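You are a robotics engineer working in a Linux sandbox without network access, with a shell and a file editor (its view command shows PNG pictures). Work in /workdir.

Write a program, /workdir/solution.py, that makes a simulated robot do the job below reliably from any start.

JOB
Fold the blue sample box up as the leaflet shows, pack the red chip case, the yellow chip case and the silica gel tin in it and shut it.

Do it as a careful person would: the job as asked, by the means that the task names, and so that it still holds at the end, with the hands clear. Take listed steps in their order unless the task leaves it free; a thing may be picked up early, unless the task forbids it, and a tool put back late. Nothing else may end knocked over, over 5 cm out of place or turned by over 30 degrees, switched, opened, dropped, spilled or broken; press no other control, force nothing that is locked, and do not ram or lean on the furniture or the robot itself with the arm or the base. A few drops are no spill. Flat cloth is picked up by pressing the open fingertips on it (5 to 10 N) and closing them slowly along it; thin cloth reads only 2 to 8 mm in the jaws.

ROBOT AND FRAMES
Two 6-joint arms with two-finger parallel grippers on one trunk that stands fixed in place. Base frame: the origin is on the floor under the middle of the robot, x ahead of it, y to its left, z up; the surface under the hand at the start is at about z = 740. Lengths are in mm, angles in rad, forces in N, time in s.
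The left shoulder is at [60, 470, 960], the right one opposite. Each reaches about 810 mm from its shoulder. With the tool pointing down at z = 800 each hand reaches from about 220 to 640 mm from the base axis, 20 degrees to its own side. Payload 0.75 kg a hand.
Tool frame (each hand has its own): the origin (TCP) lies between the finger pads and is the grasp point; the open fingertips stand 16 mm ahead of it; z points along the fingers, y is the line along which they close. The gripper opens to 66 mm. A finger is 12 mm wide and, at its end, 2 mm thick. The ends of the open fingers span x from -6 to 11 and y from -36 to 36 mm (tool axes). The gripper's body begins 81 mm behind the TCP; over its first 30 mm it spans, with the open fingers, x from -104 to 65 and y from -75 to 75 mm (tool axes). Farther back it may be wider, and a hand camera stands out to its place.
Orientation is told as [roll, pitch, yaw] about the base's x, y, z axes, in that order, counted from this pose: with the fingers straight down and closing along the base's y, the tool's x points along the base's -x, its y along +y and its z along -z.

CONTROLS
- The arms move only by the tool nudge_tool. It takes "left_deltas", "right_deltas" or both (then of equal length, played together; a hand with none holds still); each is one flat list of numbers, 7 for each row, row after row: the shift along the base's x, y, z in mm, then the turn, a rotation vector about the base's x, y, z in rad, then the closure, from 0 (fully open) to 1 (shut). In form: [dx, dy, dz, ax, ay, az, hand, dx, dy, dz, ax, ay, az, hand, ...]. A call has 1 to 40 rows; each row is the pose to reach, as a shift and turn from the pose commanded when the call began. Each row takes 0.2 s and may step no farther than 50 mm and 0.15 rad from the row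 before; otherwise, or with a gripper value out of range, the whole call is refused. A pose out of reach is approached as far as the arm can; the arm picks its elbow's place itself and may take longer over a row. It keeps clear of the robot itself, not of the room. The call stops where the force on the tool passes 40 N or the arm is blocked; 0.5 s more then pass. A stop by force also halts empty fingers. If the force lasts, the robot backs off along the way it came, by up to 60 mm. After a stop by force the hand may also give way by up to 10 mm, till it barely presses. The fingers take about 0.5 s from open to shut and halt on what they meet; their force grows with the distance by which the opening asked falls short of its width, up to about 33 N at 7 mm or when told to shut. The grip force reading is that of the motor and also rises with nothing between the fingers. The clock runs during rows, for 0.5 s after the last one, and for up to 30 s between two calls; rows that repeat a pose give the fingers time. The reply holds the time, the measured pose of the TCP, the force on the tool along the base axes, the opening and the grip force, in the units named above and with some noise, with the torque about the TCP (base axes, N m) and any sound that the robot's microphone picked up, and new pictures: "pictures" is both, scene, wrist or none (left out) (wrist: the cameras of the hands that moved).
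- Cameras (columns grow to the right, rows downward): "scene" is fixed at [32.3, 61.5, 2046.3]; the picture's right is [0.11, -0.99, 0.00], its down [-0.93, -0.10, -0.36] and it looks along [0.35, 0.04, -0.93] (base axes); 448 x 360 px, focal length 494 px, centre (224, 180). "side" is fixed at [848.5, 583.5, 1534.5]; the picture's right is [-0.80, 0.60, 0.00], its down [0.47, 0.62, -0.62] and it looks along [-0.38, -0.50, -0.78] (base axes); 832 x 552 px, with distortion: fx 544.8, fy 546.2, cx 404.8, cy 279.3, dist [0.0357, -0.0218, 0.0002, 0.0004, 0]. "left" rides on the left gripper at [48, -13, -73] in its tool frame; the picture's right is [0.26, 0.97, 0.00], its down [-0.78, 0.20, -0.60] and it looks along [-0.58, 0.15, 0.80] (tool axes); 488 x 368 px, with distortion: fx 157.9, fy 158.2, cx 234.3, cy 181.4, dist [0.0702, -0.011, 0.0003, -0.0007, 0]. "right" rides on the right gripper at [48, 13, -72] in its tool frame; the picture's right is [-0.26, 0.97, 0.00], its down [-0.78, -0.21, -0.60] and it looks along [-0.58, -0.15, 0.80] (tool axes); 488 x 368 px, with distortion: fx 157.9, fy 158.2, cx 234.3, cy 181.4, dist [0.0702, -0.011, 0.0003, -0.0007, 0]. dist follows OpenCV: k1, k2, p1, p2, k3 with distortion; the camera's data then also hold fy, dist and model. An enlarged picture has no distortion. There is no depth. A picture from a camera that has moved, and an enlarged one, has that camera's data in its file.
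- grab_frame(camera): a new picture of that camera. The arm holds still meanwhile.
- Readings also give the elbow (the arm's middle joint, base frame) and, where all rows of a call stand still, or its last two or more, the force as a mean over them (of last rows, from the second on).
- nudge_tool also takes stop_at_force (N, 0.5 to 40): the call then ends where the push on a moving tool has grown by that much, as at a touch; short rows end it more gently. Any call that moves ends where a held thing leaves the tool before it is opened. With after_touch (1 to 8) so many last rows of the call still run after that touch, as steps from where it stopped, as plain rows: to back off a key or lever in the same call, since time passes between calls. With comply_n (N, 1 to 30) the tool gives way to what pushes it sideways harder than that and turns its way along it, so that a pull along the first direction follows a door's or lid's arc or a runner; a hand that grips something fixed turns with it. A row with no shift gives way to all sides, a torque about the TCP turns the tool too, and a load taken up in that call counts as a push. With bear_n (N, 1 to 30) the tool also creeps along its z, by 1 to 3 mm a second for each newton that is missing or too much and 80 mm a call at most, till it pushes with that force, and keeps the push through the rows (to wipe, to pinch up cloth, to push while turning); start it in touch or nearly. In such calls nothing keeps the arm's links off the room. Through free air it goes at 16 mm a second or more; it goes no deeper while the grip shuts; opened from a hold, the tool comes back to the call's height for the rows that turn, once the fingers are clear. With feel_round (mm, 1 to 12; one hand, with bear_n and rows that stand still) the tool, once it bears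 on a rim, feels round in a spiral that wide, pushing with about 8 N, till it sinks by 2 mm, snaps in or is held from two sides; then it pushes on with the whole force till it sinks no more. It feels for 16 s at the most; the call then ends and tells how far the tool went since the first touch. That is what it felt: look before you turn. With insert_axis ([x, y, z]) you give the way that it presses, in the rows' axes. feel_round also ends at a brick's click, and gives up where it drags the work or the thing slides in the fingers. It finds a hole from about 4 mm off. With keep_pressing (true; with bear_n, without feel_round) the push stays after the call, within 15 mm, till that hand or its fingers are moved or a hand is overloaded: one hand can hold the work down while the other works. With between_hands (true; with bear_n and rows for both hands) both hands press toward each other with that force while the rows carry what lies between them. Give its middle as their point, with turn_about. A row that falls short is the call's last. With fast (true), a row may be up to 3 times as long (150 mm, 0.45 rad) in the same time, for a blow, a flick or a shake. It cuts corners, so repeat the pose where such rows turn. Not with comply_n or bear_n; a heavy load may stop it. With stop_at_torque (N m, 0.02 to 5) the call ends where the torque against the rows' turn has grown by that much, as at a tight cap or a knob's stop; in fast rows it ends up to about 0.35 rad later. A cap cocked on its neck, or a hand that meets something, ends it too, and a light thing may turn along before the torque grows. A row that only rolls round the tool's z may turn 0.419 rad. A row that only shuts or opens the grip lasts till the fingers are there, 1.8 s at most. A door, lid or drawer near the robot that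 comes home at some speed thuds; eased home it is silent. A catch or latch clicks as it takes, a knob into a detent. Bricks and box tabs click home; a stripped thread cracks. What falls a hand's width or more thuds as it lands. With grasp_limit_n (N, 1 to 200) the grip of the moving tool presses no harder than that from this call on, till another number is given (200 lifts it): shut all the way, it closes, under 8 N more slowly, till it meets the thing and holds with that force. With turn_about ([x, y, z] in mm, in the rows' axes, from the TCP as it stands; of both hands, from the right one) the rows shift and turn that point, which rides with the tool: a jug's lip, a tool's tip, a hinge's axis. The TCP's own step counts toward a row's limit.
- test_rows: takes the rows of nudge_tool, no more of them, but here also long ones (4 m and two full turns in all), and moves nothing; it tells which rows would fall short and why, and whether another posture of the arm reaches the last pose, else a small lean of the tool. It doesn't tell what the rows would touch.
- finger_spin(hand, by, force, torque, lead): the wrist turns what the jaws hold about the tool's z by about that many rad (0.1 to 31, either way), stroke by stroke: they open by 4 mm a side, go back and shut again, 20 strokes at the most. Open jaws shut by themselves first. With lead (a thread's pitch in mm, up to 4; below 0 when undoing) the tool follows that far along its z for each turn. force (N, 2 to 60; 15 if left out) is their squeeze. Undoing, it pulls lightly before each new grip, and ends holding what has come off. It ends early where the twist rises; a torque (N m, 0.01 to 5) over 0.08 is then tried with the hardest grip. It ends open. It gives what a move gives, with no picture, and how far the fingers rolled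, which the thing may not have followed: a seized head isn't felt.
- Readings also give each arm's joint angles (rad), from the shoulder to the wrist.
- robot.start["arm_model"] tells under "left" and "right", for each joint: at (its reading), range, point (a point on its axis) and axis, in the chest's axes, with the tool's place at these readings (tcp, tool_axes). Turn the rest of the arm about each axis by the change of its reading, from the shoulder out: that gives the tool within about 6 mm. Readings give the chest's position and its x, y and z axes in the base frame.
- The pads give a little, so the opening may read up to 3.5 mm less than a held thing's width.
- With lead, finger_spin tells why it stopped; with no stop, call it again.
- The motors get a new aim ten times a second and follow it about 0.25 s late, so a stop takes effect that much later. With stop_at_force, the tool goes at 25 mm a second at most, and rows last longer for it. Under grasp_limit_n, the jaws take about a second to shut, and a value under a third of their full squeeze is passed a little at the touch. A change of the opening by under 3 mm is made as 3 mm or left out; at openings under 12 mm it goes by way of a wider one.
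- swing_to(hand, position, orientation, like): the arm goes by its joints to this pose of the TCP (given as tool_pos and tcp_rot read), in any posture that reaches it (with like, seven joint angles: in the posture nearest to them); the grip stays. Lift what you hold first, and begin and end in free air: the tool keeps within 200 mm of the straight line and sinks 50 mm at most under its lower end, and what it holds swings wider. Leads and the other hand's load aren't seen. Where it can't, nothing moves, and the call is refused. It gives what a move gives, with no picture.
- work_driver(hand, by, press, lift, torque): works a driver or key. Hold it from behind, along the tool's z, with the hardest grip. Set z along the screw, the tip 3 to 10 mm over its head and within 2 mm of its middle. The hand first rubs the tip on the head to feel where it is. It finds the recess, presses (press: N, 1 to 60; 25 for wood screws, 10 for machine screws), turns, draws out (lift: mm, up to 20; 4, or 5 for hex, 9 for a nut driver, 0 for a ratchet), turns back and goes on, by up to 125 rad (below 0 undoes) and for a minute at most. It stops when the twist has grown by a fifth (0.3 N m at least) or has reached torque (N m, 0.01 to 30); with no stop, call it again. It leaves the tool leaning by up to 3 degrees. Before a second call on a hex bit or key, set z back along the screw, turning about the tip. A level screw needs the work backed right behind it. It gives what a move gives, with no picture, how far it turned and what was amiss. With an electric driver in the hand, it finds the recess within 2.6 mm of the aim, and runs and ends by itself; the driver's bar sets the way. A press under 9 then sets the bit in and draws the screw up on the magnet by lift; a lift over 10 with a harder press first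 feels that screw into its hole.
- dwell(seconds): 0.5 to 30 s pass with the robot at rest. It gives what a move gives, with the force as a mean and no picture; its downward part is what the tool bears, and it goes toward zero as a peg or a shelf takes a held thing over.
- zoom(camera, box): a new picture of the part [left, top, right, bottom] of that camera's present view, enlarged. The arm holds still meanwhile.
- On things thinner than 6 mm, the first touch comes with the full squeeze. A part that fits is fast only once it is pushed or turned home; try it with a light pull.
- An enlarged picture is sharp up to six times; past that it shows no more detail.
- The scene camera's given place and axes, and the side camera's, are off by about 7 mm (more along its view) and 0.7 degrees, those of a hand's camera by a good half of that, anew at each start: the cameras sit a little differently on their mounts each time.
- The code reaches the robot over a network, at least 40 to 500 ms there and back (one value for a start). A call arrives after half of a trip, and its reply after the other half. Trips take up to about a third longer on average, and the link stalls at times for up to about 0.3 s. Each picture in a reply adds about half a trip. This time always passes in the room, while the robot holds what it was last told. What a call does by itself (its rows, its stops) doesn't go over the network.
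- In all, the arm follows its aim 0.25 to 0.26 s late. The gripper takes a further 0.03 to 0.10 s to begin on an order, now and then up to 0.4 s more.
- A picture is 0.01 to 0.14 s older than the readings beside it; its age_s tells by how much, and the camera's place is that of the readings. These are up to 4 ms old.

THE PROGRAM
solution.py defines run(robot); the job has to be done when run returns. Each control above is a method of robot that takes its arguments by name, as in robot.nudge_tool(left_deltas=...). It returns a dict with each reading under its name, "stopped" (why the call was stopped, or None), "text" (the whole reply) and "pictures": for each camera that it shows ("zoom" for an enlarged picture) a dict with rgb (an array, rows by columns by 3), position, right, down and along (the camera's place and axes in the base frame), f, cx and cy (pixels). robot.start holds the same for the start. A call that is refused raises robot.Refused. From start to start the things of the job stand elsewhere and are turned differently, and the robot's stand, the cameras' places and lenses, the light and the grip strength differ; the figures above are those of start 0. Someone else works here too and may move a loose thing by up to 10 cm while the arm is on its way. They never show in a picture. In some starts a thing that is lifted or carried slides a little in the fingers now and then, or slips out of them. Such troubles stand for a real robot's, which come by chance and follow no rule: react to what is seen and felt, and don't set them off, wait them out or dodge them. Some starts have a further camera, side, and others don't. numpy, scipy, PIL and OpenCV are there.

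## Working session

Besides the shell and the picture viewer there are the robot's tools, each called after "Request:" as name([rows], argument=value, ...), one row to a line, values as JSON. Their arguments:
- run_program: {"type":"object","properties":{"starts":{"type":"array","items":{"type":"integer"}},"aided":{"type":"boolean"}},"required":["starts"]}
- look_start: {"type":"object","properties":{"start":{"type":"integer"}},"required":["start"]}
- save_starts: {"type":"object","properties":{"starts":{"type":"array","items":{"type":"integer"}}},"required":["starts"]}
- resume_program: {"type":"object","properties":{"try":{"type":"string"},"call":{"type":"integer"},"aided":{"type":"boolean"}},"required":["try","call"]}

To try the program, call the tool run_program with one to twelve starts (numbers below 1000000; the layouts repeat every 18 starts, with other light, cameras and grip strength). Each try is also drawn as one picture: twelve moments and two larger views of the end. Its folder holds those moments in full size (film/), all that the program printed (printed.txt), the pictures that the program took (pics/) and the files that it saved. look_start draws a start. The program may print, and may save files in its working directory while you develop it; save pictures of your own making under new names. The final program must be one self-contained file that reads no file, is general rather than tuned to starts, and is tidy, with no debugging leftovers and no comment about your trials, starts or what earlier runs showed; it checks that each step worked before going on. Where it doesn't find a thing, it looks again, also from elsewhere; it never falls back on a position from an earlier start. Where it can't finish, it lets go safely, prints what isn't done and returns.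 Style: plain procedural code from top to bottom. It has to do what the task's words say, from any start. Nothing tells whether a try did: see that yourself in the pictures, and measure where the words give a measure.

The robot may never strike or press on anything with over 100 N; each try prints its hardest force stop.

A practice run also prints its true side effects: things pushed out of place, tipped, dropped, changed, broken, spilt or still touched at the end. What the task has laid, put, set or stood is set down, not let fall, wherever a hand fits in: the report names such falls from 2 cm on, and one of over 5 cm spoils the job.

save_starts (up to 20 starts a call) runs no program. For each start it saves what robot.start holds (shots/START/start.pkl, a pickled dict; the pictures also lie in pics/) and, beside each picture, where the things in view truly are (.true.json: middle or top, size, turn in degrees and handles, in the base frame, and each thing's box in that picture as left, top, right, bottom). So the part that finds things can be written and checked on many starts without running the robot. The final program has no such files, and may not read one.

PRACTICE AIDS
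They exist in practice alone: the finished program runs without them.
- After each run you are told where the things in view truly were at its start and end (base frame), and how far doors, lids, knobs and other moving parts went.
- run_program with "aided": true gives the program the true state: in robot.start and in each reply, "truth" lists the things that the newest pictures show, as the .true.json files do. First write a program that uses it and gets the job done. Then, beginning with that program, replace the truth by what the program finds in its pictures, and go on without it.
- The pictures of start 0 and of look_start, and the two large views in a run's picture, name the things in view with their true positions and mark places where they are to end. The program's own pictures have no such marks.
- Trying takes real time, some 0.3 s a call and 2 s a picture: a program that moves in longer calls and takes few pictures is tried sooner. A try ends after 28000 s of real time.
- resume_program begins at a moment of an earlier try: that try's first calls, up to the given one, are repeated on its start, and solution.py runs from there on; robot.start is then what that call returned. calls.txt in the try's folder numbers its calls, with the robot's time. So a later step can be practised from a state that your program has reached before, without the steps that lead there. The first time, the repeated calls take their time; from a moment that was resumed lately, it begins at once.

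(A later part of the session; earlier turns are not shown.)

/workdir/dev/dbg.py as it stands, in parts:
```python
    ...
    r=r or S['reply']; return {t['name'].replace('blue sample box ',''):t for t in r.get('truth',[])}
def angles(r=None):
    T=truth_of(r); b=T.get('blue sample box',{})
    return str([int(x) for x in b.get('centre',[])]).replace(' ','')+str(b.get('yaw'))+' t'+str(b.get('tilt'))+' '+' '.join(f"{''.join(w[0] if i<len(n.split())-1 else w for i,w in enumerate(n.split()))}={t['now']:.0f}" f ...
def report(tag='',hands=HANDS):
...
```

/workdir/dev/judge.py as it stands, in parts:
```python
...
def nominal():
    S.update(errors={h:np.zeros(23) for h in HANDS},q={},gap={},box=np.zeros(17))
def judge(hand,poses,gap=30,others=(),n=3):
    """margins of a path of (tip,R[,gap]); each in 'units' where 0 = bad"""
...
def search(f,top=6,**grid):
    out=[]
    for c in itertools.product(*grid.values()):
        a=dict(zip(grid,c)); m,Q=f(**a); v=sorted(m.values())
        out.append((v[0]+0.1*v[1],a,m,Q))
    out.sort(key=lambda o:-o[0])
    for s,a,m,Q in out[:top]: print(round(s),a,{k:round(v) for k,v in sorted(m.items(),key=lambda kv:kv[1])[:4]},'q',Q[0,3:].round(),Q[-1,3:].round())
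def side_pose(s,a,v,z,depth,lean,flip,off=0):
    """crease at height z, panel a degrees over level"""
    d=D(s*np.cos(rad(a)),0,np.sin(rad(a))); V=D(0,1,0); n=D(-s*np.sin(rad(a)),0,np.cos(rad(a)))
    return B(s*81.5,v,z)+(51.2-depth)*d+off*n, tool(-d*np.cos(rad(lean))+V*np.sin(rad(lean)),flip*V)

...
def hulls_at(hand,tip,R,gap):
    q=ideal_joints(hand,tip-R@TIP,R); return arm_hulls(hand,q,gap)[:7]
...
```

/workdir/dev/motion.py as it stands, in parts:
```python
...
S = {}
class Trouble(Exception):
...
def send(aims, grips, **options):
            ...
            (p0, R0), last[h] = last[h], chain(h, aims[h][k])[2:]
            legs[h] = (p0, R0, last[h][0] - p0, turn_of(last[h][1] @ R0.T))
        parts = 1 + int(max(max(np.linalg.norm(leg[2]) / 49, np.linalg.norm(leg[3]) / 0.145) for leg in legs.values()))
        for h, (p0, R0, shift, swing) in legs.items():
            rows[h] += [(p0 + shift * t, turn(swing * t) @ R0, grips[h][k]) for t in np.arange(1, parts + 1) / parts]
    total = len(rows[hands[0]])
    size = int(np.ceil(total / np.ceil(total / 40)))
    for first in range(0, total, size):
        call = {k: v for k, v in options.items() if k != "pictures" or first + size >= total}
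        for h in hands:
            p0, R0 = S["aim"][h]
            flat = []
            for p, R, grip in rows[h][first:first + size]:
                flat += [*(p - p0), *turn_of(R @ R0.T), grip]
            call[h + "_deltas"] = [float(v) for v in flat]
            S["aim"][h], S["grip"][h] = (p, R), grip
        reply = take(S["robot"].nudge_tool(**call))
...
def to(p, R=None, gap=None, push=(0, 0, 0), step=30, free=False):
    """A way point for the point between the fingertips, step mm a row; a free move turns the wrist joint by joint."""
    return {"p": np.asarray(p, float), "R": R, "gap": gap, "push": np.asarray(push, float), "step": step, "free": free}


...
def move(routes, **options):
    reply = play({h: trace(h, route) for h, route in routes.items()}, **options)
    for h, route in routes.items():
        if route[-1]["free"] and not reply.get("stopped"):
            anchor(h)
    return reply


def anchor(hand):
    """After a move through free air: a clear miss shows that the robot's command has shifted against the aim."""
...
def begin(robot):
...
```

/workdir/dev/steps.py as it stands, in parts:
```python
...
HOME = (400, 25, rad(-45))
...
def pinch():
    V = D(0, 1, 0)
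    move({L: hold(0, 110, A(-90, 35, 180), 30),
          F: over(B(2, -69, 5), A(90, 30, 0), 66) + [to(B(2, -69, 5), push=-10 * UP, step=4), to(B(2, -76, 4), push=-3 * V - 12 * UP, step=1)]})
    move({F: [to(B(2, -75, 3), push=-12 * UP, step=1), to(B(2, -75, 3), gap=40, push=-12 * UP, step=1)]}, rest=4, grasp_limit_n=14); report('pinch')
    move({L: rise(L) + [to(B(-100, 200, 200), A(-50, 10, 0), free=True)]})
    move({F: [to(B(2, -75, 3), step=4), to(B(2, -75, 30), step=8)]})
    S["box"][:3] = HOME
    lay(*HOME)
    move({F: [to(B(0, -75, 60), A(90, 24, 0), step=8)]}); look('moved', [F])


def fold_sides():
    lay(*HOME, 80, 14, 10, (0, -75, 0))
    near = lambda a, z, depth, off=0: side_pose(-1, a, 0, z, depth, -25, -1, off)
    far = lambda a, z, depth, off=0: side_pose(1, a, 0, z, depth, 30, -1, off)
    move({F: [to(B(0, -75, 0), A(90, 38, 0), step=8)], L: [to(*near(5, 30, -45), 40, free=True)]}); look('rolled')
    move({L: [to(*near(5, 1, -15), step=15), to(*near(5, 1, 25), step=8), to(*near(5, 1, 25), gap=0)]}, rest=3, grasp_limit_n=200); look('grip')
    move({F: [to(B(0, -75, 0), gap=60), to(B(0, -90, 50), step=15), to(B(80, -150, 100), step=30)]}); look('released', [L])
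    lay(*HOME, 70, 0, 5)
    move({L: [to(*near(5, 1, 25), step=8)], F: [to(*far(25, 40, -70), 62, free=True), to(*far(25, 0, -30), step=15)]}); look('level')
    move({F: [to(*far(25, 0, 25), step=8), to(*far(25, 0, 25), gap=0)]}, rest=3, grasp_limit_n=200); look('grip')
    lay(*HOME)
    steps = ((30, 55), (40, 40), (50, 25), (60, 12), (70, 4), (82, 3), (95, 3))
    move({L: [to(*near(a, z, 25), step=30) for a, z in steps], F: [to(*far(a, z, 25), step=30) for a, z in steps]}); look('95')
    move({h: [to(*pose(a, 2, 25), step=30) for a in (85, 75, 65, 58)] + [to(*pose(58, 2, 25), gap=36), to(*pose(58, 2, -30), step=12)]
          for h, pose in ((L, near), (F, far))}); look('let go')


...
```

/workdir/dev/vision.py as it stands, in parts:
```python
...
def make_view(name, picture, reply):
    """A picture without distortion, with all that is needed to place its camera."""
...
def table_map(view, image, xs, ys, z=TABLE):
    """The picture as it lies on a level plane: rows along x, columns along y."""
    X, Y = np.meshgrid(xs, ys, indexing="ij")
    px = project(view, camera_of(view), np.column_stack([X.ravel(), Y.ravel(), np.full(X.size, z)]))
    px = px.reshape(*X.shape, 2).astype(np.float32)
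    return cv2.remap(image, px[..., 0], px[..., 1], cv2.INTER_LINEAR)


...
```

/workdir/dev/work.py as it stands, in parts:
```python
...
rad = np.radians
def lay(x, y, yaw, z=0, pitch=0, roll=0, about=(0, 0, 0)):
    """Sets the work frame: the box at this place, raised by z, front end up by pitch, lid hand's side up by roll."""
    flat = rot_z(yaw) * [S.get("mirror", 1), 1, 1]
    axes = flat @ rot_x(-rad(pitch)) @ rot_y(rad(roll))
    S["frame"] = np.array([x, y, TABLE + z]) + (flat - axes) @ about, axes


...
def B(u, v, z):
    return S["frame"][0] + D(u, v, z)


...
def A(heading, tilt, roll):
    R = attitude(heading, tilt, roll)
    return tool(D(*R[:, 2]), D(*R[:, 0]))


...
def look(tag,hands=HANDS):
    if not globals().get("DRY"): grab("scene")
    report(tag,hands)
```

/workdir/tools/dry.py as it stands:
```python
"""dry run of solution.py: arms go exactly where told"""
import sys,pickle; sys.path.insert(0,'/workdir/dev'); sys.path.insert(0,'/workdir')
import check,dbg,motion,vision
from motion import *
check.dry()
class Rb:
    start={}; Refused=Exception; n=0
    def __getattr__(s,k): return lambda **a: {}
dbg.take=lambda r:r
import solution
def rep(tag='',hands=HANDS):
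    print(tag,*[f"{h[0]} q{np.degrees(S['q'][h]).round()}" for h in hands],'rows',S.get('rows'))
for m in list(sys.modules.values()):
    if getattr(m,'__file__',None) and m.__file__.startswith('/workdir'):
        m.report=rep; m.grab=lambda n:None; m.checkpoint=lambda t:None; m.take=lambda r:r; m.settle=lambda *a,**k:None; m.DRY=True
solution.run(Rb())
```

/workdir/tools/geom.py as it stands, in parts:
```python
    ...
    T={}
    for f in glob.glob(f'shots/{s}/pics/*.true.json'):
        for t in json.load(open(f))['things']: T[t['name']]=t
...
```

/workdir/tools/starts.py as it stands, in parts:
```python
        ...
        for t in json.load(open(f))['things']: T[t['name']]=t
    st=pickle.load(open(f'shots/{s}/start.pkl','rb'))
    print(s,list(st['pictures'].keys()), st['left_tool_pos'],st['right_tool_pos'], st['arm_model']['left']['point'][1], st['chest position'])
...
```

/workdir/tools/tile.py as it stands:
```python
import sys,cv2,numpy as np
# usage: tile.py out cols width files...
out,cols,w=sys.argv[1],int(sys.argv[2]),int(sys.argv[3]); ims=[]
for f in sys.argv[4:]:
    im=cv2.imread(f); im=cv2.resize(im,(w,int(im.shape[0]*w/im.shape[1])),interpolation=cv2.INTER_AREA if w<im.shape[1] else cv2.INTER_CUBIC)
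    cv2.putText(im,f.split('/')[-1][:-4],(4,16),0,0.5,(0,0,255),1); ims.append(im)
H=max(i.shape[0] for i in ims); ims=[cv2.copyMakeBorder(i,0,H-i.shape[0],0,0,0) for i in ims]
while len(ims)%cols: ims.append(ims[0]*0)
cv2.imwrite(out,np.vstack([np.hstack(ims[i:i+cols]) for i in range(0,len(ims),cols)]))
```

Request:
resume_program(try="024_start0", call=22, aided=true)

```text
start 0: the program ran to its end; ended at 221 s after 45 calls; force stops 0; side effects: flat box is still touched; picture: runs/027_start0/film.png
truly, at the start (base frame, mm): blue sample box middle [434.0, 20.0, 741.0], turned -3.0 degrees; red chip case middle [616.0, -199.0, 749.0], turned -67.0 degrees; blue sample box inside top [434.0, 22.0, 743.0], turned -3.0 degrees; yellow chip case middle [430.0, -234.0, 749.0], turned 151.0 degrees; silica gel tin middle [633.0, 447.0, 748.0], turned -105.0 degrees; blue sample box left front ear middle [322.0, -87.0, 741.0], turned to -0.0 degrees (shut 90.0, open 0.0); blue sample box left lid wing middle [347.0, 247.0, 741.0], turned to 0.0 degrees (shut 90.0, open 0.0); blue sample box wall top middle [428.0, -121.0, 741.0], turned to -0.0 degrees (shut 90.0, open 0.0); blue sample box inner wall middle [426.0, -149.0, 741.0], turned to -0.0 degrees (shut 90.0, open 0.0); blue sample box front wall middle [429.0, -92.0, 741.0], turned to -0.0 degrees (shut 90.0, open 0.0); blue sample box left back ear middle [332.0, 137.0, 741.0], turned to 0.0 degrees (shut 90.0, open 0.0); blue sample box lid middle [443.0, 239.0, 741.0], turned to 0.0 degrees (shut 90.0, open 0.0); blue sample box back wall middle [439.0, 132.0, 741.0], turned to -0.0 degrees (shut 90.0, open 0.0); blue sample box left side middle [327.0, 25.0, 741.0], turned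 to -0.0 degrees (shut 90.0, open 0.0); blue sample box lid flap middle [448.0, 342.0, 741.0], turned to 0.0 degrees (shut 90.0, open 0.0); blue sample box right lid wing middle [540.0, 238.0, 741.0], turned to 0.0 degrees (shut 90.0, open 0.0)
truly, at the end (base frame, mm): blue sample box middle [432.0, -2.0, 741.0], turned -48.0 degrees; red chip case middle [616.0, -199.0, 749.0], turned -67.0 degrees; blue sample box inside top [433.0, -1.0, 743.0], turned -48.0 degrees; yellow chip case middle [430.0, -234.0, 749.0], turned 151.0 degrees; silica gel tin middle [633.0, 447.0, 748.0], turned -105.0 degrees; blue sample box left side middle [363.0, 73.0, 757.0], turned to 36.4 degrees (shut 90.0, open 0.0); blue sample box back wall middle [515.0, 73.0, 742.0], turned to 0.0 degrees (shut 90.0, open 0.0); blue sample box left front ear middle [280.0, -3.0, 757.0], turned to -0.0 degrees (shut 90.0, open 0.0); blue sample box left back ear middle [446.0, 148.0, 756.0], turned to -1.5 degrees (shut 90.0, open 0.0); blue sample box wall top middle [327.0, -97.0, 742.0], turned to -0.0 degrees (shut 90.0, open 0.0); blue sample box front wall middle [349.0, -78.0, 742.0], turned to 0.4 degrees (shut 90.0, open 0.0); blue sample box right side middle [504.0, -82.0, 742.0], turned to 1.1 degrees (shut 90.0, open 0.0); blue sample box inner wall middle [306.0, -117.0, 742.0], turned to -0.0 degrees (shut 90.0, open 0.0); blue sample box right back ear middle [587.0, -7.0, 743.0], turned to 1.1 degrees (shut 90.0, open 0.0); blue sample box right front ear middle [421.0, -157.0, 742.0], turned to 0.9 degrees (shut 90.0, open 0.0); blue sample box lid middle [594.0, 145.0, 742.0], turned to -0.0 degrees (shut 90.0, open 0.0)
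truly, parts that move: blue sample box left front ear turns from 90 (shut) to 0 (open) degrees: -0 at the start, -0 to -0 on the way, -0 at the end; blue sample box left lid wing turns from 90 (shut) to 0 (open) degrees: 0 at the start, 0 to 0 on the way, 0 at the end; blue sample box wall top turns from 90 (shut) to 0 (open) degrees: -0 at the start, -0 to -0 on the way, -0 at the end; blue sample box inner wall turns from 90 (shut) to 0 (open) degrees: -0 at the start, -0 to -0 on the way, -0 at the end; blue sample box front wall turns from 90 (shut) to 0 (open) degrees: -0 at the start, -0 to 1 on the way, 0.4 at the end; blue sample box left back ear turns from 90 (shut) to 0 (open) degrees: 0 at the start, -1.5 to 0 on the way, -1.5 at the end; blue sample box lid turns from 90 (shut) to 0 (open) degrees: 0 at the start, 0 to 4.2 on the way, -0 at the end; blue sample box back wall turns from 90 (shut) to 0 (open) degrees: -0 at the start, -1.9 to 5.3 on the way, 0 at the end
rolled t=90 | l [-176,1,40] e[1,1,1] 0d F[2,1,-2] g38.9 | r [0,-76,0] e[0,-1,0] 0d F[0,-1,-1] g51.6 | [400,20,804]-48.0 t14 
grip t=94 | l [-110,-1,1] e[-2,-1,-2] 1d F[-2,0,0] g1.9 | r [0,-75,0] e[0,0,0] 0d F[0,1,0] g51.6 | [400,20,801]-48.0 t16 bwall=4 lside=5
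released t=98 | l [-109,-1,2] e[-2,-1,-2] 1d F[-1,0,-1] g1.9 | [400,20,801]-48.0 t17 bwall=5 lside=4 lid=4
level t=102 | l [-108,0,4] e[0,0,1] 0d F[1,0,-2] g1.9 | r [155,1,35] e[0,1,1] 0d F[-1,0,-1] g62.6 | [402,22,801]-46.0 t13 bwall=-2 lside=-2
grip t=107 | l [-108,0,3] e[-1,0,0] 0d F[1,0,-2] g1.9 | r [105,0,11] e[-1,0,0] 0d F[0,0,-2] g0.0 | [402,22,800]-46.0 t13 bwall=-2 lside=-2
   REACH left 3.1
   REACH right 3.2
95 t=112 | l [-78,1,32] e[1,0,3] 1d F[1,1,1] g1.9 | r [80,0,30] e[0,0,1] 0d F[0,-1,0] g0.0 | [403,24,743]-45.0 t1 lside=93
   REACH left 3.2
let go t=118 | l [-122,-1,72] e[2,-1,1] 0d F[2,0,0] g36.2 | r [125,-1,71] e[1,-1,0] 0d F[0,0,0] g35.9 | [403,23,742]-45.0 t0 lside=48
CHECKPOINT sides call 37 
pushed 146 t=127 | l [-52,1,26] e[-2,1,-1] 1d F[-2,1,1] g0.0 | r [49,-2,25] e[-1,-2,-1] 0d F[1,2,-2] g0.0 | [423,5,742]-43.0 t0 lside=48
free t=131 | [423,5,742]-43.0 t0 lside=46
CHECKPOINT pushed call 43 
ear -1 1 to 150 t=149 | l [-39,45,30] e[0,1,-1] 0d F[2,0,-2] g0.0 | [431,-2,741]-48.0 t0 lside=36
  free t=153 | [431,-2,741]-48.0 t0 lside=36
   REACH left 75.8
   LIMIT left [ 31.  38.  17.  11.  55. -34.] [ 38.  70.  77.  36.  65. 121.]
   SINGULAR left 5.0 q4 jump 2.0
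   LIMIT left [37. 45. 24. 12.  5. 92.] [ 45.  61.  86.  38.  52. 119.]
ear 1 1 to 150 t=172 | l [57,52,31] e[0,-2,0] 0d F[0,0,0] g0.0 | [431,-2,741]-48.0 t0 lside=36
   SINGULAR left 5.0 q4 jump 3.0
  free t=176 | [431,-2,741]-48.0 t0 lside=36
ear 1 -1 to 150 t=199 | r [32,-50,31] e[0,0,0] 0d F[-1,-1,-1] g0.0 | [432,-2,741]-48.0 t0 lside=36
  free t=204 | [432,-2,741]-48.0 t0 lside=36
ear -1 -1 to 150 t=216 | r [-56,-51,30] e[-1,1,-1] 0d F[0,5,0] g0.0 | [432,-2,741]-48.0 t0 lside=36
  free t=220 | [432,-2,741]-48.0 t0 lside=36
CHECKPOINT ears call 67
```

```bash
cd /workdir; python - <<'EOF'
s=open('/workdir/dev/dbg.py').read()
s=s.replace("""+' t'+str(b.get('tilt'))+' '""","""+tilt_of(T)+' '""")
s=s.replace("def angles(","""def tilt_of(T):
    if not T.get('blue sample box',{}).get('tilt'): return ''
    v=[np.array(t['axis'])*(1 if 'left' in n else -1) for n,t in T.items() if n.endswith(' side')]
    u=[np.array(t['axis'])*(1 if n in('back wall','lid','lid flap') else -1) for n,t in T.items() if n in('back wall','front wall','lid','inner wall')]
    return (f' pitch{-np.degrees(np.mean(v,0)[2]):.0f}' if v else '')+(f' roll{-np.degrees(np.mean(u,0)[2]):.0f}' if u else '')
def angles(""")
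open('/workdir/dev/dbg.py','w').write(s)
s=open('/workdir/dev/steps.py').read()
a=s.index('    lay(*HOME, 70, 0, 5)'); b=s.index('    lay(*HOME)\n    steps')
s=s[:a]+'''    lay(*HOME, 85, 0, 0)
    move({L: [to(*near(5, 1, 25), step=8)], F: [to(*far(25, 0, -70), 66, free=True), to(*far(25, -50, -25), step=15)]}); look('level')
    move({F: [to(*far(25, -50, 25), step=8), to(*far(25, -50, 25), gap=0)]}, rest=3, grasp_limit_n=200); look('grip')
    if not globals().get('DRY') and S['gap'][F] < 1: raise Trouble('missed')
'''+s[b:]
s=s.replace("steps = ((30, 55), (40, 40), (50, 25),","steps = ((30, 45), (40, 35), (50, 25),")
open('/workdir/dev/steps.py','w').write(s)
EOF
python tools/dry.py | grep -v rows
```

```text
   REACH left 3.1
   REACH right 3.2
   REACH left 3.2
```

Request:
resume_program(try="024_start0", call=22, aided=true)

```text
start 0: the program ran to its end; ended at 216 s after 44 calls; force stops 0; side effects: flat box is still touched; picture: runs/028_start0/film.png
truly, at the start (base frame, mm): blue sample box middle [434.0, 20.0, 741.0], turned -3.0 degrees; red chip case middle [616.0, -199.0, 749.0], turned -67.0 degrees; blue sample box inside top [434.0, 22.0, 743.0], turned -3.0 degrees; yellow chip case middle [430.0, -234.0, 749.0], turned 151.0 degrees; silica gel tin middle [633.0, 447.0, 748.0], turned -105.0 degrees; blue sample box left front ear middle [322.0, -87.0, 741.0], turned to -0.0 degrees (shut 90.0, open 0.0); blue sample box left lid wing middle [347.0, 247.0, 741.0], turned to 0.0 degrees (shut 90.0, open 0.0); blue sample box wall top middle [428.0, -121.0, 741.0], turned to -0.0 degrees (shut 90.0, open 0.0); blue sample box inner wall middle [426.0, -149.0, 741.0], turned to -0.0 degrees (shut 90.0, open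 0.0); blue sample box front wall middle [429.0, -92.0, 741.0], turned to -0.0 degrees (shut 90.0, open 0.0); blue sample box left back ear middle [332.0, 137.0, 741.0], turned to 0.0 degrees (shut 90.0, open 0.0); blue sample box lid middle [443.0, 239.0, 741.0], turned to 0.0 degrees (shut 90.0, open 0.0); blue sample box back wall middle [439.0, 132.0, 741.0], turned to -0.0 degrees (shut 90.0, open 0.0); blue sample box left side middle [327.0, 25.0, 741.0], turned to -0.0 degrees (shut 90.0, open 0.0); blue sample box lid flap middle [448.0, 342.0, 741.0], turned to 0.0 degrees (shut 90.0, open 0.0); blue sample box right lid wing middle [540.0, 238.0, 741.0], turned to 0.0 degrees (shut 90.0, open 0.0)
truly, at the end (base frame, mm): blue sample box middle [395.0, 26.0, 741.0], turned -46.0 degrees; red chip case middle [616.0, -199.0, 749.0], turned -67.0 degrees; blue sample box inside top [396.0, 27.0, 743.0], turned -46.0 degrees; yellow chip case middle [430.0, -234.0, 749.0], turned 151.0 degrees; silica gel tin middle [633.0, 447.0, 748.0], turned -105.0 degrees; blue sample box left front ear middle [281.0, 10.0, 776.0], turned to 69.1 degrees (shut 90.0, open 0.0); blue sample box back wall middle [476.0, 103.0, 742.0], turned to 0.0 degrees (shut 90.0, open 0.0); blue sample box right back ear middle [504.0, 41.0, 775.0], turned to 77.3 degrees (shut 90.0, open 0.0); blue sample box right side middle [458.0, -40.0, 765.0], turned to 68.7 degrees (shut 90.0, open 0.0); blue sample box left side middle [331.0, 92.0, 765.0], turned to 65.4 degrees (shut 90.0, open 0.0); blue sample box left back ear middle [415.0, 138.0, 776.0], turned to 70.9 degrees (shut 90.0, open 0.0); blue sample box front wall middle [314.0, -52.0, 741.0], turned to -0.0 degrees (shut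 90.0, open 0.0); blue sample box wall top middle [293.0, -72.0, 742.0], turned to 0.0 degrees (shut 90.0, open 0.0); blue sample box right front ear middle [373.0, -84.0, 775.0], turned to 73.0 degrees (shut 90.0, open 0.0); blue sample box inner wall middle [272.0, -92.0, 742.0], turned to -0.0 degrees (shut 90.0, open 0.0); blue sample box lid middle [553.0, 177.0, 742.0], turned to -0.0 degrees (shut 90.0, open 0.0)
truly, parts that move: blue sample box left front ear turns from 90 (shut) to 0 (open) degrees: -0 at the start, -1.6 to 128.9 on the way, 69.1 at the end; blue sample box left lid wing turns from 90 (shut) to 0 (open) degrees: 0 at the start, 0 to 0.2 on the way, 0.2 at the end; blue sample box wall top turns from 90 (shut) to 0 (open) degrees: -0 at the start, -0 to -0 on the way, 0 at the end; blue sample box inner wall turns from 90 (shut) to 0 (open) degrees: -0 at the start, -0 to -0 on the way, -0 at the end; blue sample box front wall turns from 90 (shut) to 0 (open) degrees: -0 at the start, -0 to 0.9 on the way, -0 at the end; blue sample box left back ear turns from 90 (shut) to 0 (open) degrees: 0 at the start, -1.6 to 132.5 on the way, 70.9 at the end; blue sample box lid turns from 90 (shut) to 0 (open) degrees: 0 at the start, 0 to 4 on the way, -0 at the end; blue sample box back wall turns from 90 (shut) to 0 (open) degrees: -0 at the start, -2.4 to 5.1 on the way, 0 at the end
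rolled t=90 | l [-177,1,40] e[0,1,2] 0d F[1,0,0] g38.9 | r [-1,-76,-1] e[-1,-1,-1] 0d F[0,0,-1] g51.6 | [400,21,804]-48.0 pitch10 roll9 
grip t=94 | l [-110,0,1] e[-2,0,-2] 1d F[-1,0,0] g1.9 | r [-1,-75,0] e[-1,0,0] 0d F[0,1,0] g51.6 | [399,21,801]-48.0 pitch13 roll10 bwall=4 lside=5
released t=98 | l [-110,0,2] e[-2,0,-1] 1d F[-1,-1,0] g1.9 | [399,20,801]-48.0 pitch13 roll10 bwall=5 lside=4 lid=4
level t=103 | l [-108,-1,4] e[0,-1,1] 0d F[0,0,-1] g1.9 | r [151,-1,-21] e[0,-2,-3] 0d F[2,5,-3] g65.6 | [402,21,816]-46.0 pitch1 roll8 bwall=-2 lside=-2
grip t=106 | l [-108,0,3] e[0,0,0] 1d F[1,0,-3] g1.9 | r [102,2,-35] e[-3,2,4] 1d F[-2,-4,1] g1.9 | [400,23,803]-46.0 pitch1 roll15 bwall=-2 lside=-9 rside=38
   REACH left 3.1
   REACH right 3.2
95 t=112 | l [-80,-3,31] e[-1,-3,2] 1d F[0,0,0] g1.9 | r [79,1,30] e[0,1,1] 2d F[0,-1,-2] g1.9 | [398,22,743]-45.0 pitch-0 roll-1 lside=94 rside=89
   REACH left 3.2
let go t=118 | l [-127,-2,70] e[-2,-2,0] 0d F[1,0,-1] g35.9 | r [126,1,71] e[1,1,0] 0d F[0,0,0] g35.9 | [399,20,742]-46.0 lside=48 rside=47
CHECKPOINT sides call 37 
pushed 146 t=128 | l [-50,-2,27] e[0,-2,1] 1d F[-2,0,2] g0.0 | r [70,3,29] e[20,3,3] 2d F[5,4,-1] g0.0 | [407,12,741]-45.0 lbear=-2 lfear=-2 lside=135 rside=131
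free t=133 | [397,21,742]-48.0 lside=73 rside=70
CHECKPOINT pushed call 43 
ear -1 1 to 150 t=150 | l [-38,48,31] e[0,4,0] 0d F[0,0,-1] g0.0 | [398,22,741]-48.0 lbear=132 lside=72 rside=70
  free t=155 | [398,22,741]-48.0 lbear=71 lside=71 rside=70
   LIMIT left [ 30.  36.  32.  14.  46. -39.] [ 39.  66.  82.  36.  56. 115.]
ear 1 1 to 150 t=168 | l [62,58,41] e[5,4,10] 1d F[0,0,1] g0.0 | [394,27,741]-46.0 lbear=71 lside=71 rbear=148 rside=62
  free t=173 | [394,27,741]-46.0 lbear=71 lside=71 rbear=77 rside=62
ear 1 -1 to 150 t=196 | r [31,-52,31] e[0,-2,0] 1d F[0,-4,0] g0.0 | [395,26,741]-46.0 lbear=71 lside=71 rbear=77 rfear=135 rside=73
  free t=200 | [395,26,741]-46.0 lbear=71 lside=71 rbear=77 rfear=73 rside=69
   CLOSE {'r-stand': (11, 'f1', 14)}
ear -1 -1 to 150 t=212 | r [-56,-54,31] e[-1,-2,0] 0d F[1,-3,0] g0.0 | [395,26,741]-46.0 lbear=71 lfear=129 lside=73 rbear=77 rfear=73 rside=69
  free t=216 | [395,26,741]-46.0 lbear=71 lfear=69 lside=65 rbear=77 rfear=73 rside=69
CHECKPOINT ears call 66
```

```bash
cd /workdir
cat > /tmp/s1.py <<'EOF'
import sys; sys.path.insert(0,'/workdir/dev')
from judge import *
nominal()
c=(400,25,rad(-45)); S['box'][:3]=c; lay(*c)
def f(lean,flip,v,a):
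    P=[]
    for p in (0,20,40,60):
        lay(*c,0,-p,0,(0,-86.6,0)); P.append(side_pose(-1,a,v,1.35,28,lean,flip))
    return judge('left',P)
search(f,top=4,lean=range(-50,1,10),flip=(1,-1),v=(-30,),a=(80,))
lay(*c)
HL=hulls_at('left',B(0,22,4),A(-75,22,180),40)
def f(hd,tilt,roll):
    R=A(hd,tilt,roll)
    return judge('right',[(B(10,v,z),R,40) for v,z in((-205,10),(-160,15),(-95,70),(-45,70))],others=[('hand',HL,0)])
search(f,top=5,hd=range(60,140,10),tilt=(35,45,55),roll=(0,180,90,-90))
def f(hd,tilt,roll):
    R=A(hd,tilt,roll)
    return judge('right',[(B(0,v,z),R,g) for v,z,g in((-70,70,60),(-83,15,10))],others=[('hand',HL,0)])
search(f,top=5,hd=range(-180,180,15),tilt=(0,10,20),roll=range(-180,180,15))
EOF
time python /tmp/s1.py
```

```text
30 {'lean': -40, 'flip': -1, 'v': -30, 'a': 80} {'table': 27, 'stand': 34, 'sing': 50, 'roll': 52} q [56. 52. 42.] [-23.  64. 120.]
28 {'lean': -50, 'flip': 1, 'v': -30, 'a': 80} {'table': 25, 'roll': 27, 'stand': 38, 'sh': 46} q [  62.   61. -145.] [-13.  58. -68.]
26 {'lean': -30, 'flip': -1, 'v': -30, 'a': 80} {'stand': 22, 'roll': 45, 'sing': 46, 'sh': 50} q [46. 45. 53.] [-32.  71. 127.]
18 {'lean': -40, 'flip': 1, 'v': -30, 'a': 80} {'stand': 15, 'roll': 35, 'table': 42, 'sing': 50} q [  56.   52. -137.] [-23.  64. -59.]
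14 {'hd': 130, 'tilt': 35, 'roll': 90} {'stand': 13, 'sing': 15, 'hand': 25, 'elbow': 39} q [110.  21. -53.] [44. 30. 17.]
14 {'hd': 130, 'tilt': 45, 'roll': 90} {'stand': 11, 'table': 26, 'sing': 26, 'hand': 29} q [128.  35. -74.] [ 75.  28. -14.]
5 {'hd': 130, 'tilt': 55, 'roll': 90} {'table': 4, 'stand': 10, 'hand': 32, 'elbow': 33} q [133.  51. -84.] [102.  34. -41.]
5 {'hd': 120, 'tilt': 35, 'roll': 90} {'stand': 4, 'sing': 5, 'hand': 26, 'elbow': 37} q [134.  18. -64.] [40. 22. 31.]
1 {'hd': 120, 'tilt': 45, 'roll': 90} {'stand': 0, 'sing': 13, 'roll': 24, 'table': 26} q [148.  35. -81.] [ 86.  19. -16.]
48 {'hd': 60, 'tilt': 20, 'roll': 15} {'sing': 43, 'hand': 47, 'sh': 56, 'stand': 64} q [-20.  47.  75.] [-24.  39.  80.]
47 {'hd': 60, 'tilt': 20, 'roll': -60} {'stand': 43, 'sing': 44, 'hand': 44, 'sh': 55} q [-20.  47.   0.] [-24.  39.   6.]
44 {'hd': 120, 'tilt': 10, 'roll': -105} {'hand': 40, 'stand': 44, 'roll': 45, 'sing': 51} q [   4.   53. -126.] [   5.   44. -127.]
44 {'hd': 45, 'tilt': 20, 'roll': 0} {'hand': 39, 'sh': 51, 'sing': 55, 'stand': 63} q [-22.  54.  76.] [-25.  46.  81.]
43 {'hd': 105, 'tilt': 10, 'roll': -120} {'stand': 39, 'hand': 41, 'roll': 49, 'sing': 49} q [   1.   52. -123.] [   1.   43. -123.]
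real	0m6.325s
user	0m6.200s
sys	0m0.200s
```

```bash
cd /workdir; cat > /tmp/lay.py <<'EOF'
import sys,json,glob; sys.path.insert(0,'/workdir/dev')
from judge import *
import matplotlib; matplotlib.use('Agg')
EOF
python -c "import matplotlib" 2>&1; cat > /tmp/lay.py <<'EOF'
import sys,json,glob; sys.path.insert(0,'/workdir/dev')
from judge import *
ims=[]
for s in range(18):
    st=pickle.load(open(f'shots/{s}/start.pkl','rb')); begin(type('R',(),{'start':st}))
    T={}
    for f in glob.glob(f'shots/{s}/pics/*.true.json'):
        for t in json.load(open(f))['things']: T[t['name']]=t
    S['errors']['scene']=np.zeros(6)
    v=make_view('scene',st['pictures']['scene'],st)
    xs=np.arange(900,100,-5.);ys=np.arange(650,-650,-5.)
    im=table_map(v,v['rgb'],xs,ys)[...,::-1].copy()
    P=lambda x,y:(int((650-y)/5),int((900-x)/5))
    for n,c in (('red chip case',(0,0,255)),('yellow chip case',(0,255,255)),('silica gel tin',(0,255,0))):
        if n in T: cv2.circle(im,P(*T[n]['centre'][:2]),7,c,1)
    for x in (200,700): cv2.line(im,P(x,650),P(x,-650),(255,255,255),1)
    cv2.putText(im,str(s),(2,14),0,0.5,(0,0,255),2); ims.append(im)
    print(s,[(np.array(T[n]['centre'][:2]).astype(int).tolist(),int(T[n]['yaw'])) for n in ('blue sample box','red chip case','yellow chip case','silica gel tin') if n in T])
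ims+=[ims[0]*0]*2
cv2.imwrite('/tmp/a.png',np.vstack([np.hstack(ims[i:i+5]) for i in range(0,20,5)]))
EOF
python /tmp/lay.py
```

```text
Traceback (most recent call last):
  File "<string>", line 1, in <module>
    import matplotlib
ModuleNotFoundError: No module named 'matplotlib'
0 [([434, 20], -3), ([616, -199], -67), ([430, -234], 151), ([633, 447], -105)]
1 [([479, 60], 1), ([469, -342], -5), ([521, -248], -117), ([309, 342], 10)]
2 [([447, 44], 2), ([586, -387], 122), ([647, -203], 125), ([593, 419], -93)]
3 [([362, 31], -146), ([647, -314], -55), ([472, -381], 63), ([459, 306], -4)]
4 [([391, -35], 144), ([571, -501], -6), ([511, -419], -12), ([407, 371], 132)]
5 [([491, 112], 174), ([483, -288], -108), ([411, -372], 122), ([529, 391], -156)]
6 [([426, 66], 24), ([435, -211], -78), ([642, -210], 94), ([541, 435], -28)]
7 [([415, -55], 22), ([303, -304], -44), ([710, -318], 164), ([553, 306], 36)]
8 [([388, 50], -169), ([358, -366], -45), ([642, -388], -27), ([479, 288], 52)]
9 [([433, 42], 3), ([372, -291], 107), ([635, -337], 100), ([362, 509], -148)]
10 [([507, 55], 160), ([305, -295], -8), ([473, -461], -104), ([458, 306], 74)]
11 [([468, 283], 22), ([372, -82], -97), ([503, 21], -103), ([261, 147], 49)]
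12 [([447, 27], -157), ([344, -325], -38), ([541, -370], -171), ([322, 280], -39)]
13 [([461, -54], 16), ([467, -381], -13), ([581, -295], 76), ([388, 431], 94)]
14 [([394, -8], 30), ([309, -246], -54), ([436, -257], -82), ([438, 343], -6)]
15 [([425, -49], 24), ([449, -410], -158), ([504, -284], 140), ([556, 350], 152)]
16 [([449, 100], 160), ([498, -258], 76), ([527, -453], 101), ([511, 377], -115)]
17 [([448, -100], -2), ([689, -300], -165), ([364, -383], 89), ([320, 252], 31)]
```

View /tmp/a.png

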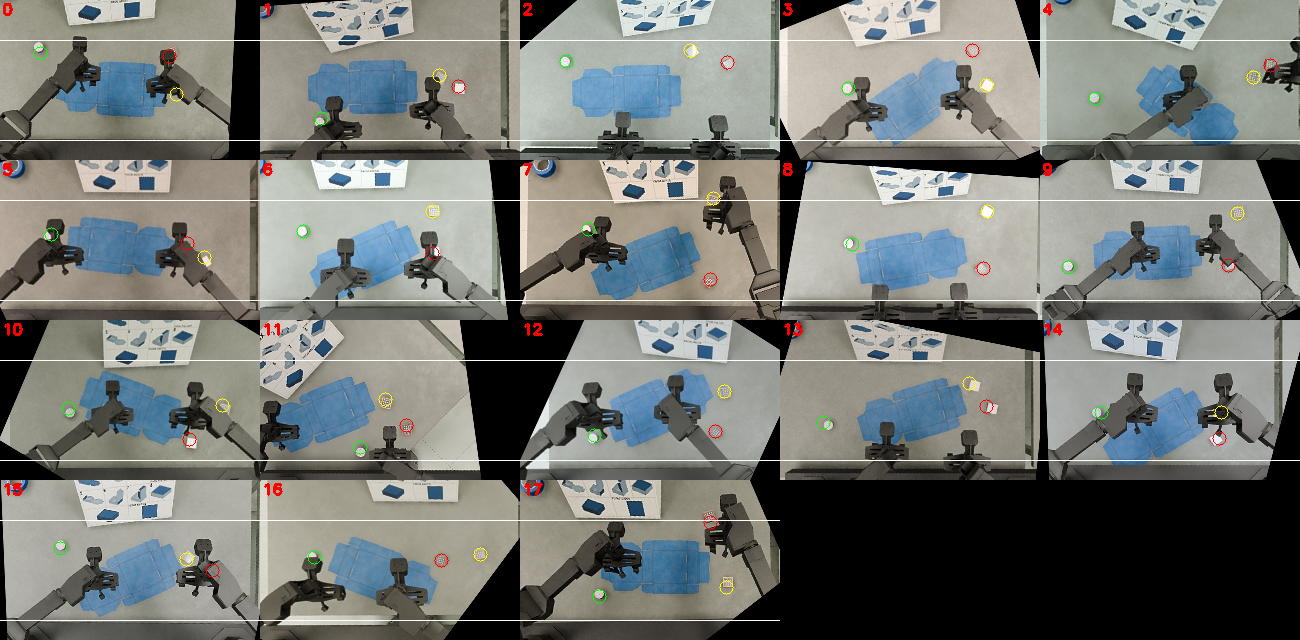

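```bash
cd /workdir; ls shots/11/pics shots/4/pics | grep png; python tools/tile.py /tmp/a.png 2 560 $(ls shots/11/pics/*scene.png shots/11/pics/*side.png 2>/dev/null)
```

```text
000_left.png
000_right.png
000_scene.png
000_side.png
000_left.png
000_right.png
000_scene.png
000_side.png
```

View /tmp/a.png

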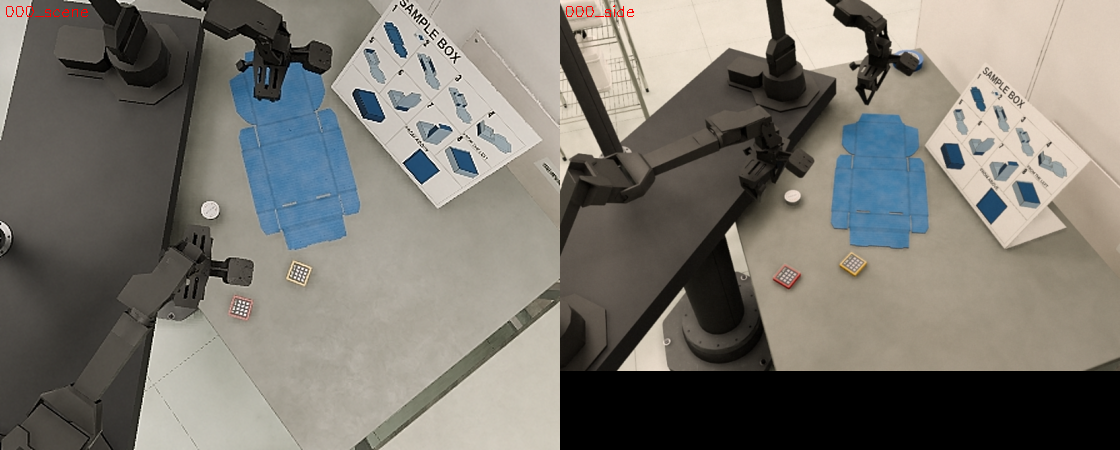

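```bash
cd /workdir
cat > /tmp/s1.py <<'EOF'
import sys; sys.path.insert(0,'/workdir/dev')
from judge import *
nominal()
c=(410,25,rad(-25)); S['box'][:3]=c; lay(*c)
def f(lean,flip,v,a):
    P=[]
    for p in (0,20,40,60):
        lay(*c,0,-p,0,(0,-86.6,0)); P.append(side_pose(-1,a,v,1.35,28,lean,flip))
    return judge('left',P)
search(f,top=2,lean=range(-50,1,10),flip=(1,-1),v=(-30,),a=(80,))
lay(*c)
print(judge('left',[(B(0,22,4),A(-85,22,180),40)])[1])
HL=hulls_at('left',B(0,22,4),A(-85,22,180),40)
def f(hd,tilt,roll):
    R=A(hd,tilt,roll)
    return judge('right',[(B(0,v,z),R,40) for v,z in((-205,10),(-160,15),(-95,70),(-45,70))],others=[('hand',HL,0)])
search(f,top=5,hd=range(70,120,10),tilt=(35,45,55),roll=(0,180,90,-90))
def f(hd,tilt,roll):
    R=A(hd,tilt,roll)
    return judge('right',[(B(0,v,z),R,g) for v,z,g in((-70,70,60),(-83,15,10))],others=[('hand',HL,0)])
search(f,top=4,hd=(0,90,180,-90),tilt=(0,10,20,30),roll=(0,180,90,-90))
EOF
time python /tmp/s1.py
```

```text
28 {'lean': -50, 'flip': 1, 'v': -30, 'a': 80} {'table': 25, 'roll': 27, 'reach': 37, 'sing': 38} q [  82.   45. -145.] [-12.  72. -51.]
26 {'lean': -40, 'flip': -1, 'v': -30, 'a': 80} {'reach': 23, 'table': 27, 'sh': 30, 'sing': 34} q [71. 36. 48.] [-19.  82. 132.]
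[[41.7 50.2 72.8 26.4 51.6 96.1]]
28 {'hd': 110, 'tilt': 45, 'roll': 90} {'table': 26, 'hand': 29, 'sing': 29, 'elbow': 41} q [108.  36. -65.] [ 72.  30. -12.]
25 {'hd': 110, 'tilt': 35, 'roll': 0} {'sing': 21, 'hand': 35, 'roll': 39, 'table': 41} q [  90.   25. -133.] [ 43.  32. -72.]
25 {'hd': 110, 'tilt': 35, 'roll': 180} {'sing': 22, 'table': 29, 'hand': 36, 'elbow': 43} q [92. 26. 45.] [ 44.  31. 106.]
24 {'hd': 110, 'tilt': 35, 'roll': 90} {'sing': 22, 'hand': 25, 'elbow': 44, 'table': 46} q [ 90.  26. -43.] [43. 32. 17.]
20 {'hd': 110, 'tilt': 45, 'roll': 0} {'roll': 17, 'table': 24, 'sing': 29, 'hand': 39} q [ 108.   36. -155.] [  72.   29. -101.]
35 {'hd': 90, 'tilt': 10, 'roll': 90} {'hand': 30, 'sh': 52, 'sing': 52, 'reach': 64} q [ 3. 54. 76.] [ 3. 45. 75.]
35 {'hd': 90, 'tilt': 10, 'roll': -90} {'hand': 30, 'sing': 52, 'sh': 52, 'reach': 64} q [   3.   53. -103.] [   3.   44. -104.]
32 {'hd': 90, 'tilt': 20, 'roll': 90} {'sing': 28, 'hand': 37, 'sh': 60, 'elbow': 78} q [ 8. 38. 71.] [10. 29. 68.]
32 {'hd': 90, 'tilt': 20, 'roll': 0} {'sing': 29, 'hand': 29, 'sh': 60, 'table': 70} q [  7.  38. -18.] [ 10.  29. -21.]
real	0m0.869s
user	0m0.943s
sys	0m0.061s
```

```bash
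cd /workdir; ls; ls dev tools; wc -l dev/*.py; cat solution.py
```

```text
dev
pics
runs
shots
solution.py
start0
tools
view
dev:
__pycache__
base.py
check.py
dbg.py
judge.py
model.py
motion.py
setup_.py
steps.py
vision.py
work.py

tools:
calfit.py
dry.py
geom.py
kinfit.py
kinfit2.py
last.sh
mosaic.py
servo.py
servo2.py
stand.py
starts.py
stiff.py
tile.py
   59 dev/base.py
   48 dev/check.py
   46 dev/dbg.py
   51 dev/judge.py
   15 dev/model.py
  326 dev/motion.py
   32 dev/setup_.py
   74 dev/steps.py
  315 dev/vision.py
   60 dev/work.py
 1026 total
import sys,pickle,time; sys.path.insert(0,'/workdir/dev')
from steps import *
def run(robot):
    resume(robot,'/workdir/runs/024_start0/cp_pinched.pkl')
    S['box'][:3]=HOME
    fold_sides(); sync(); checkpoint('sides')
    push_sides(146); sync(); checkpoint('pushed')
    fold_ears(); checkpoint('ears')
```

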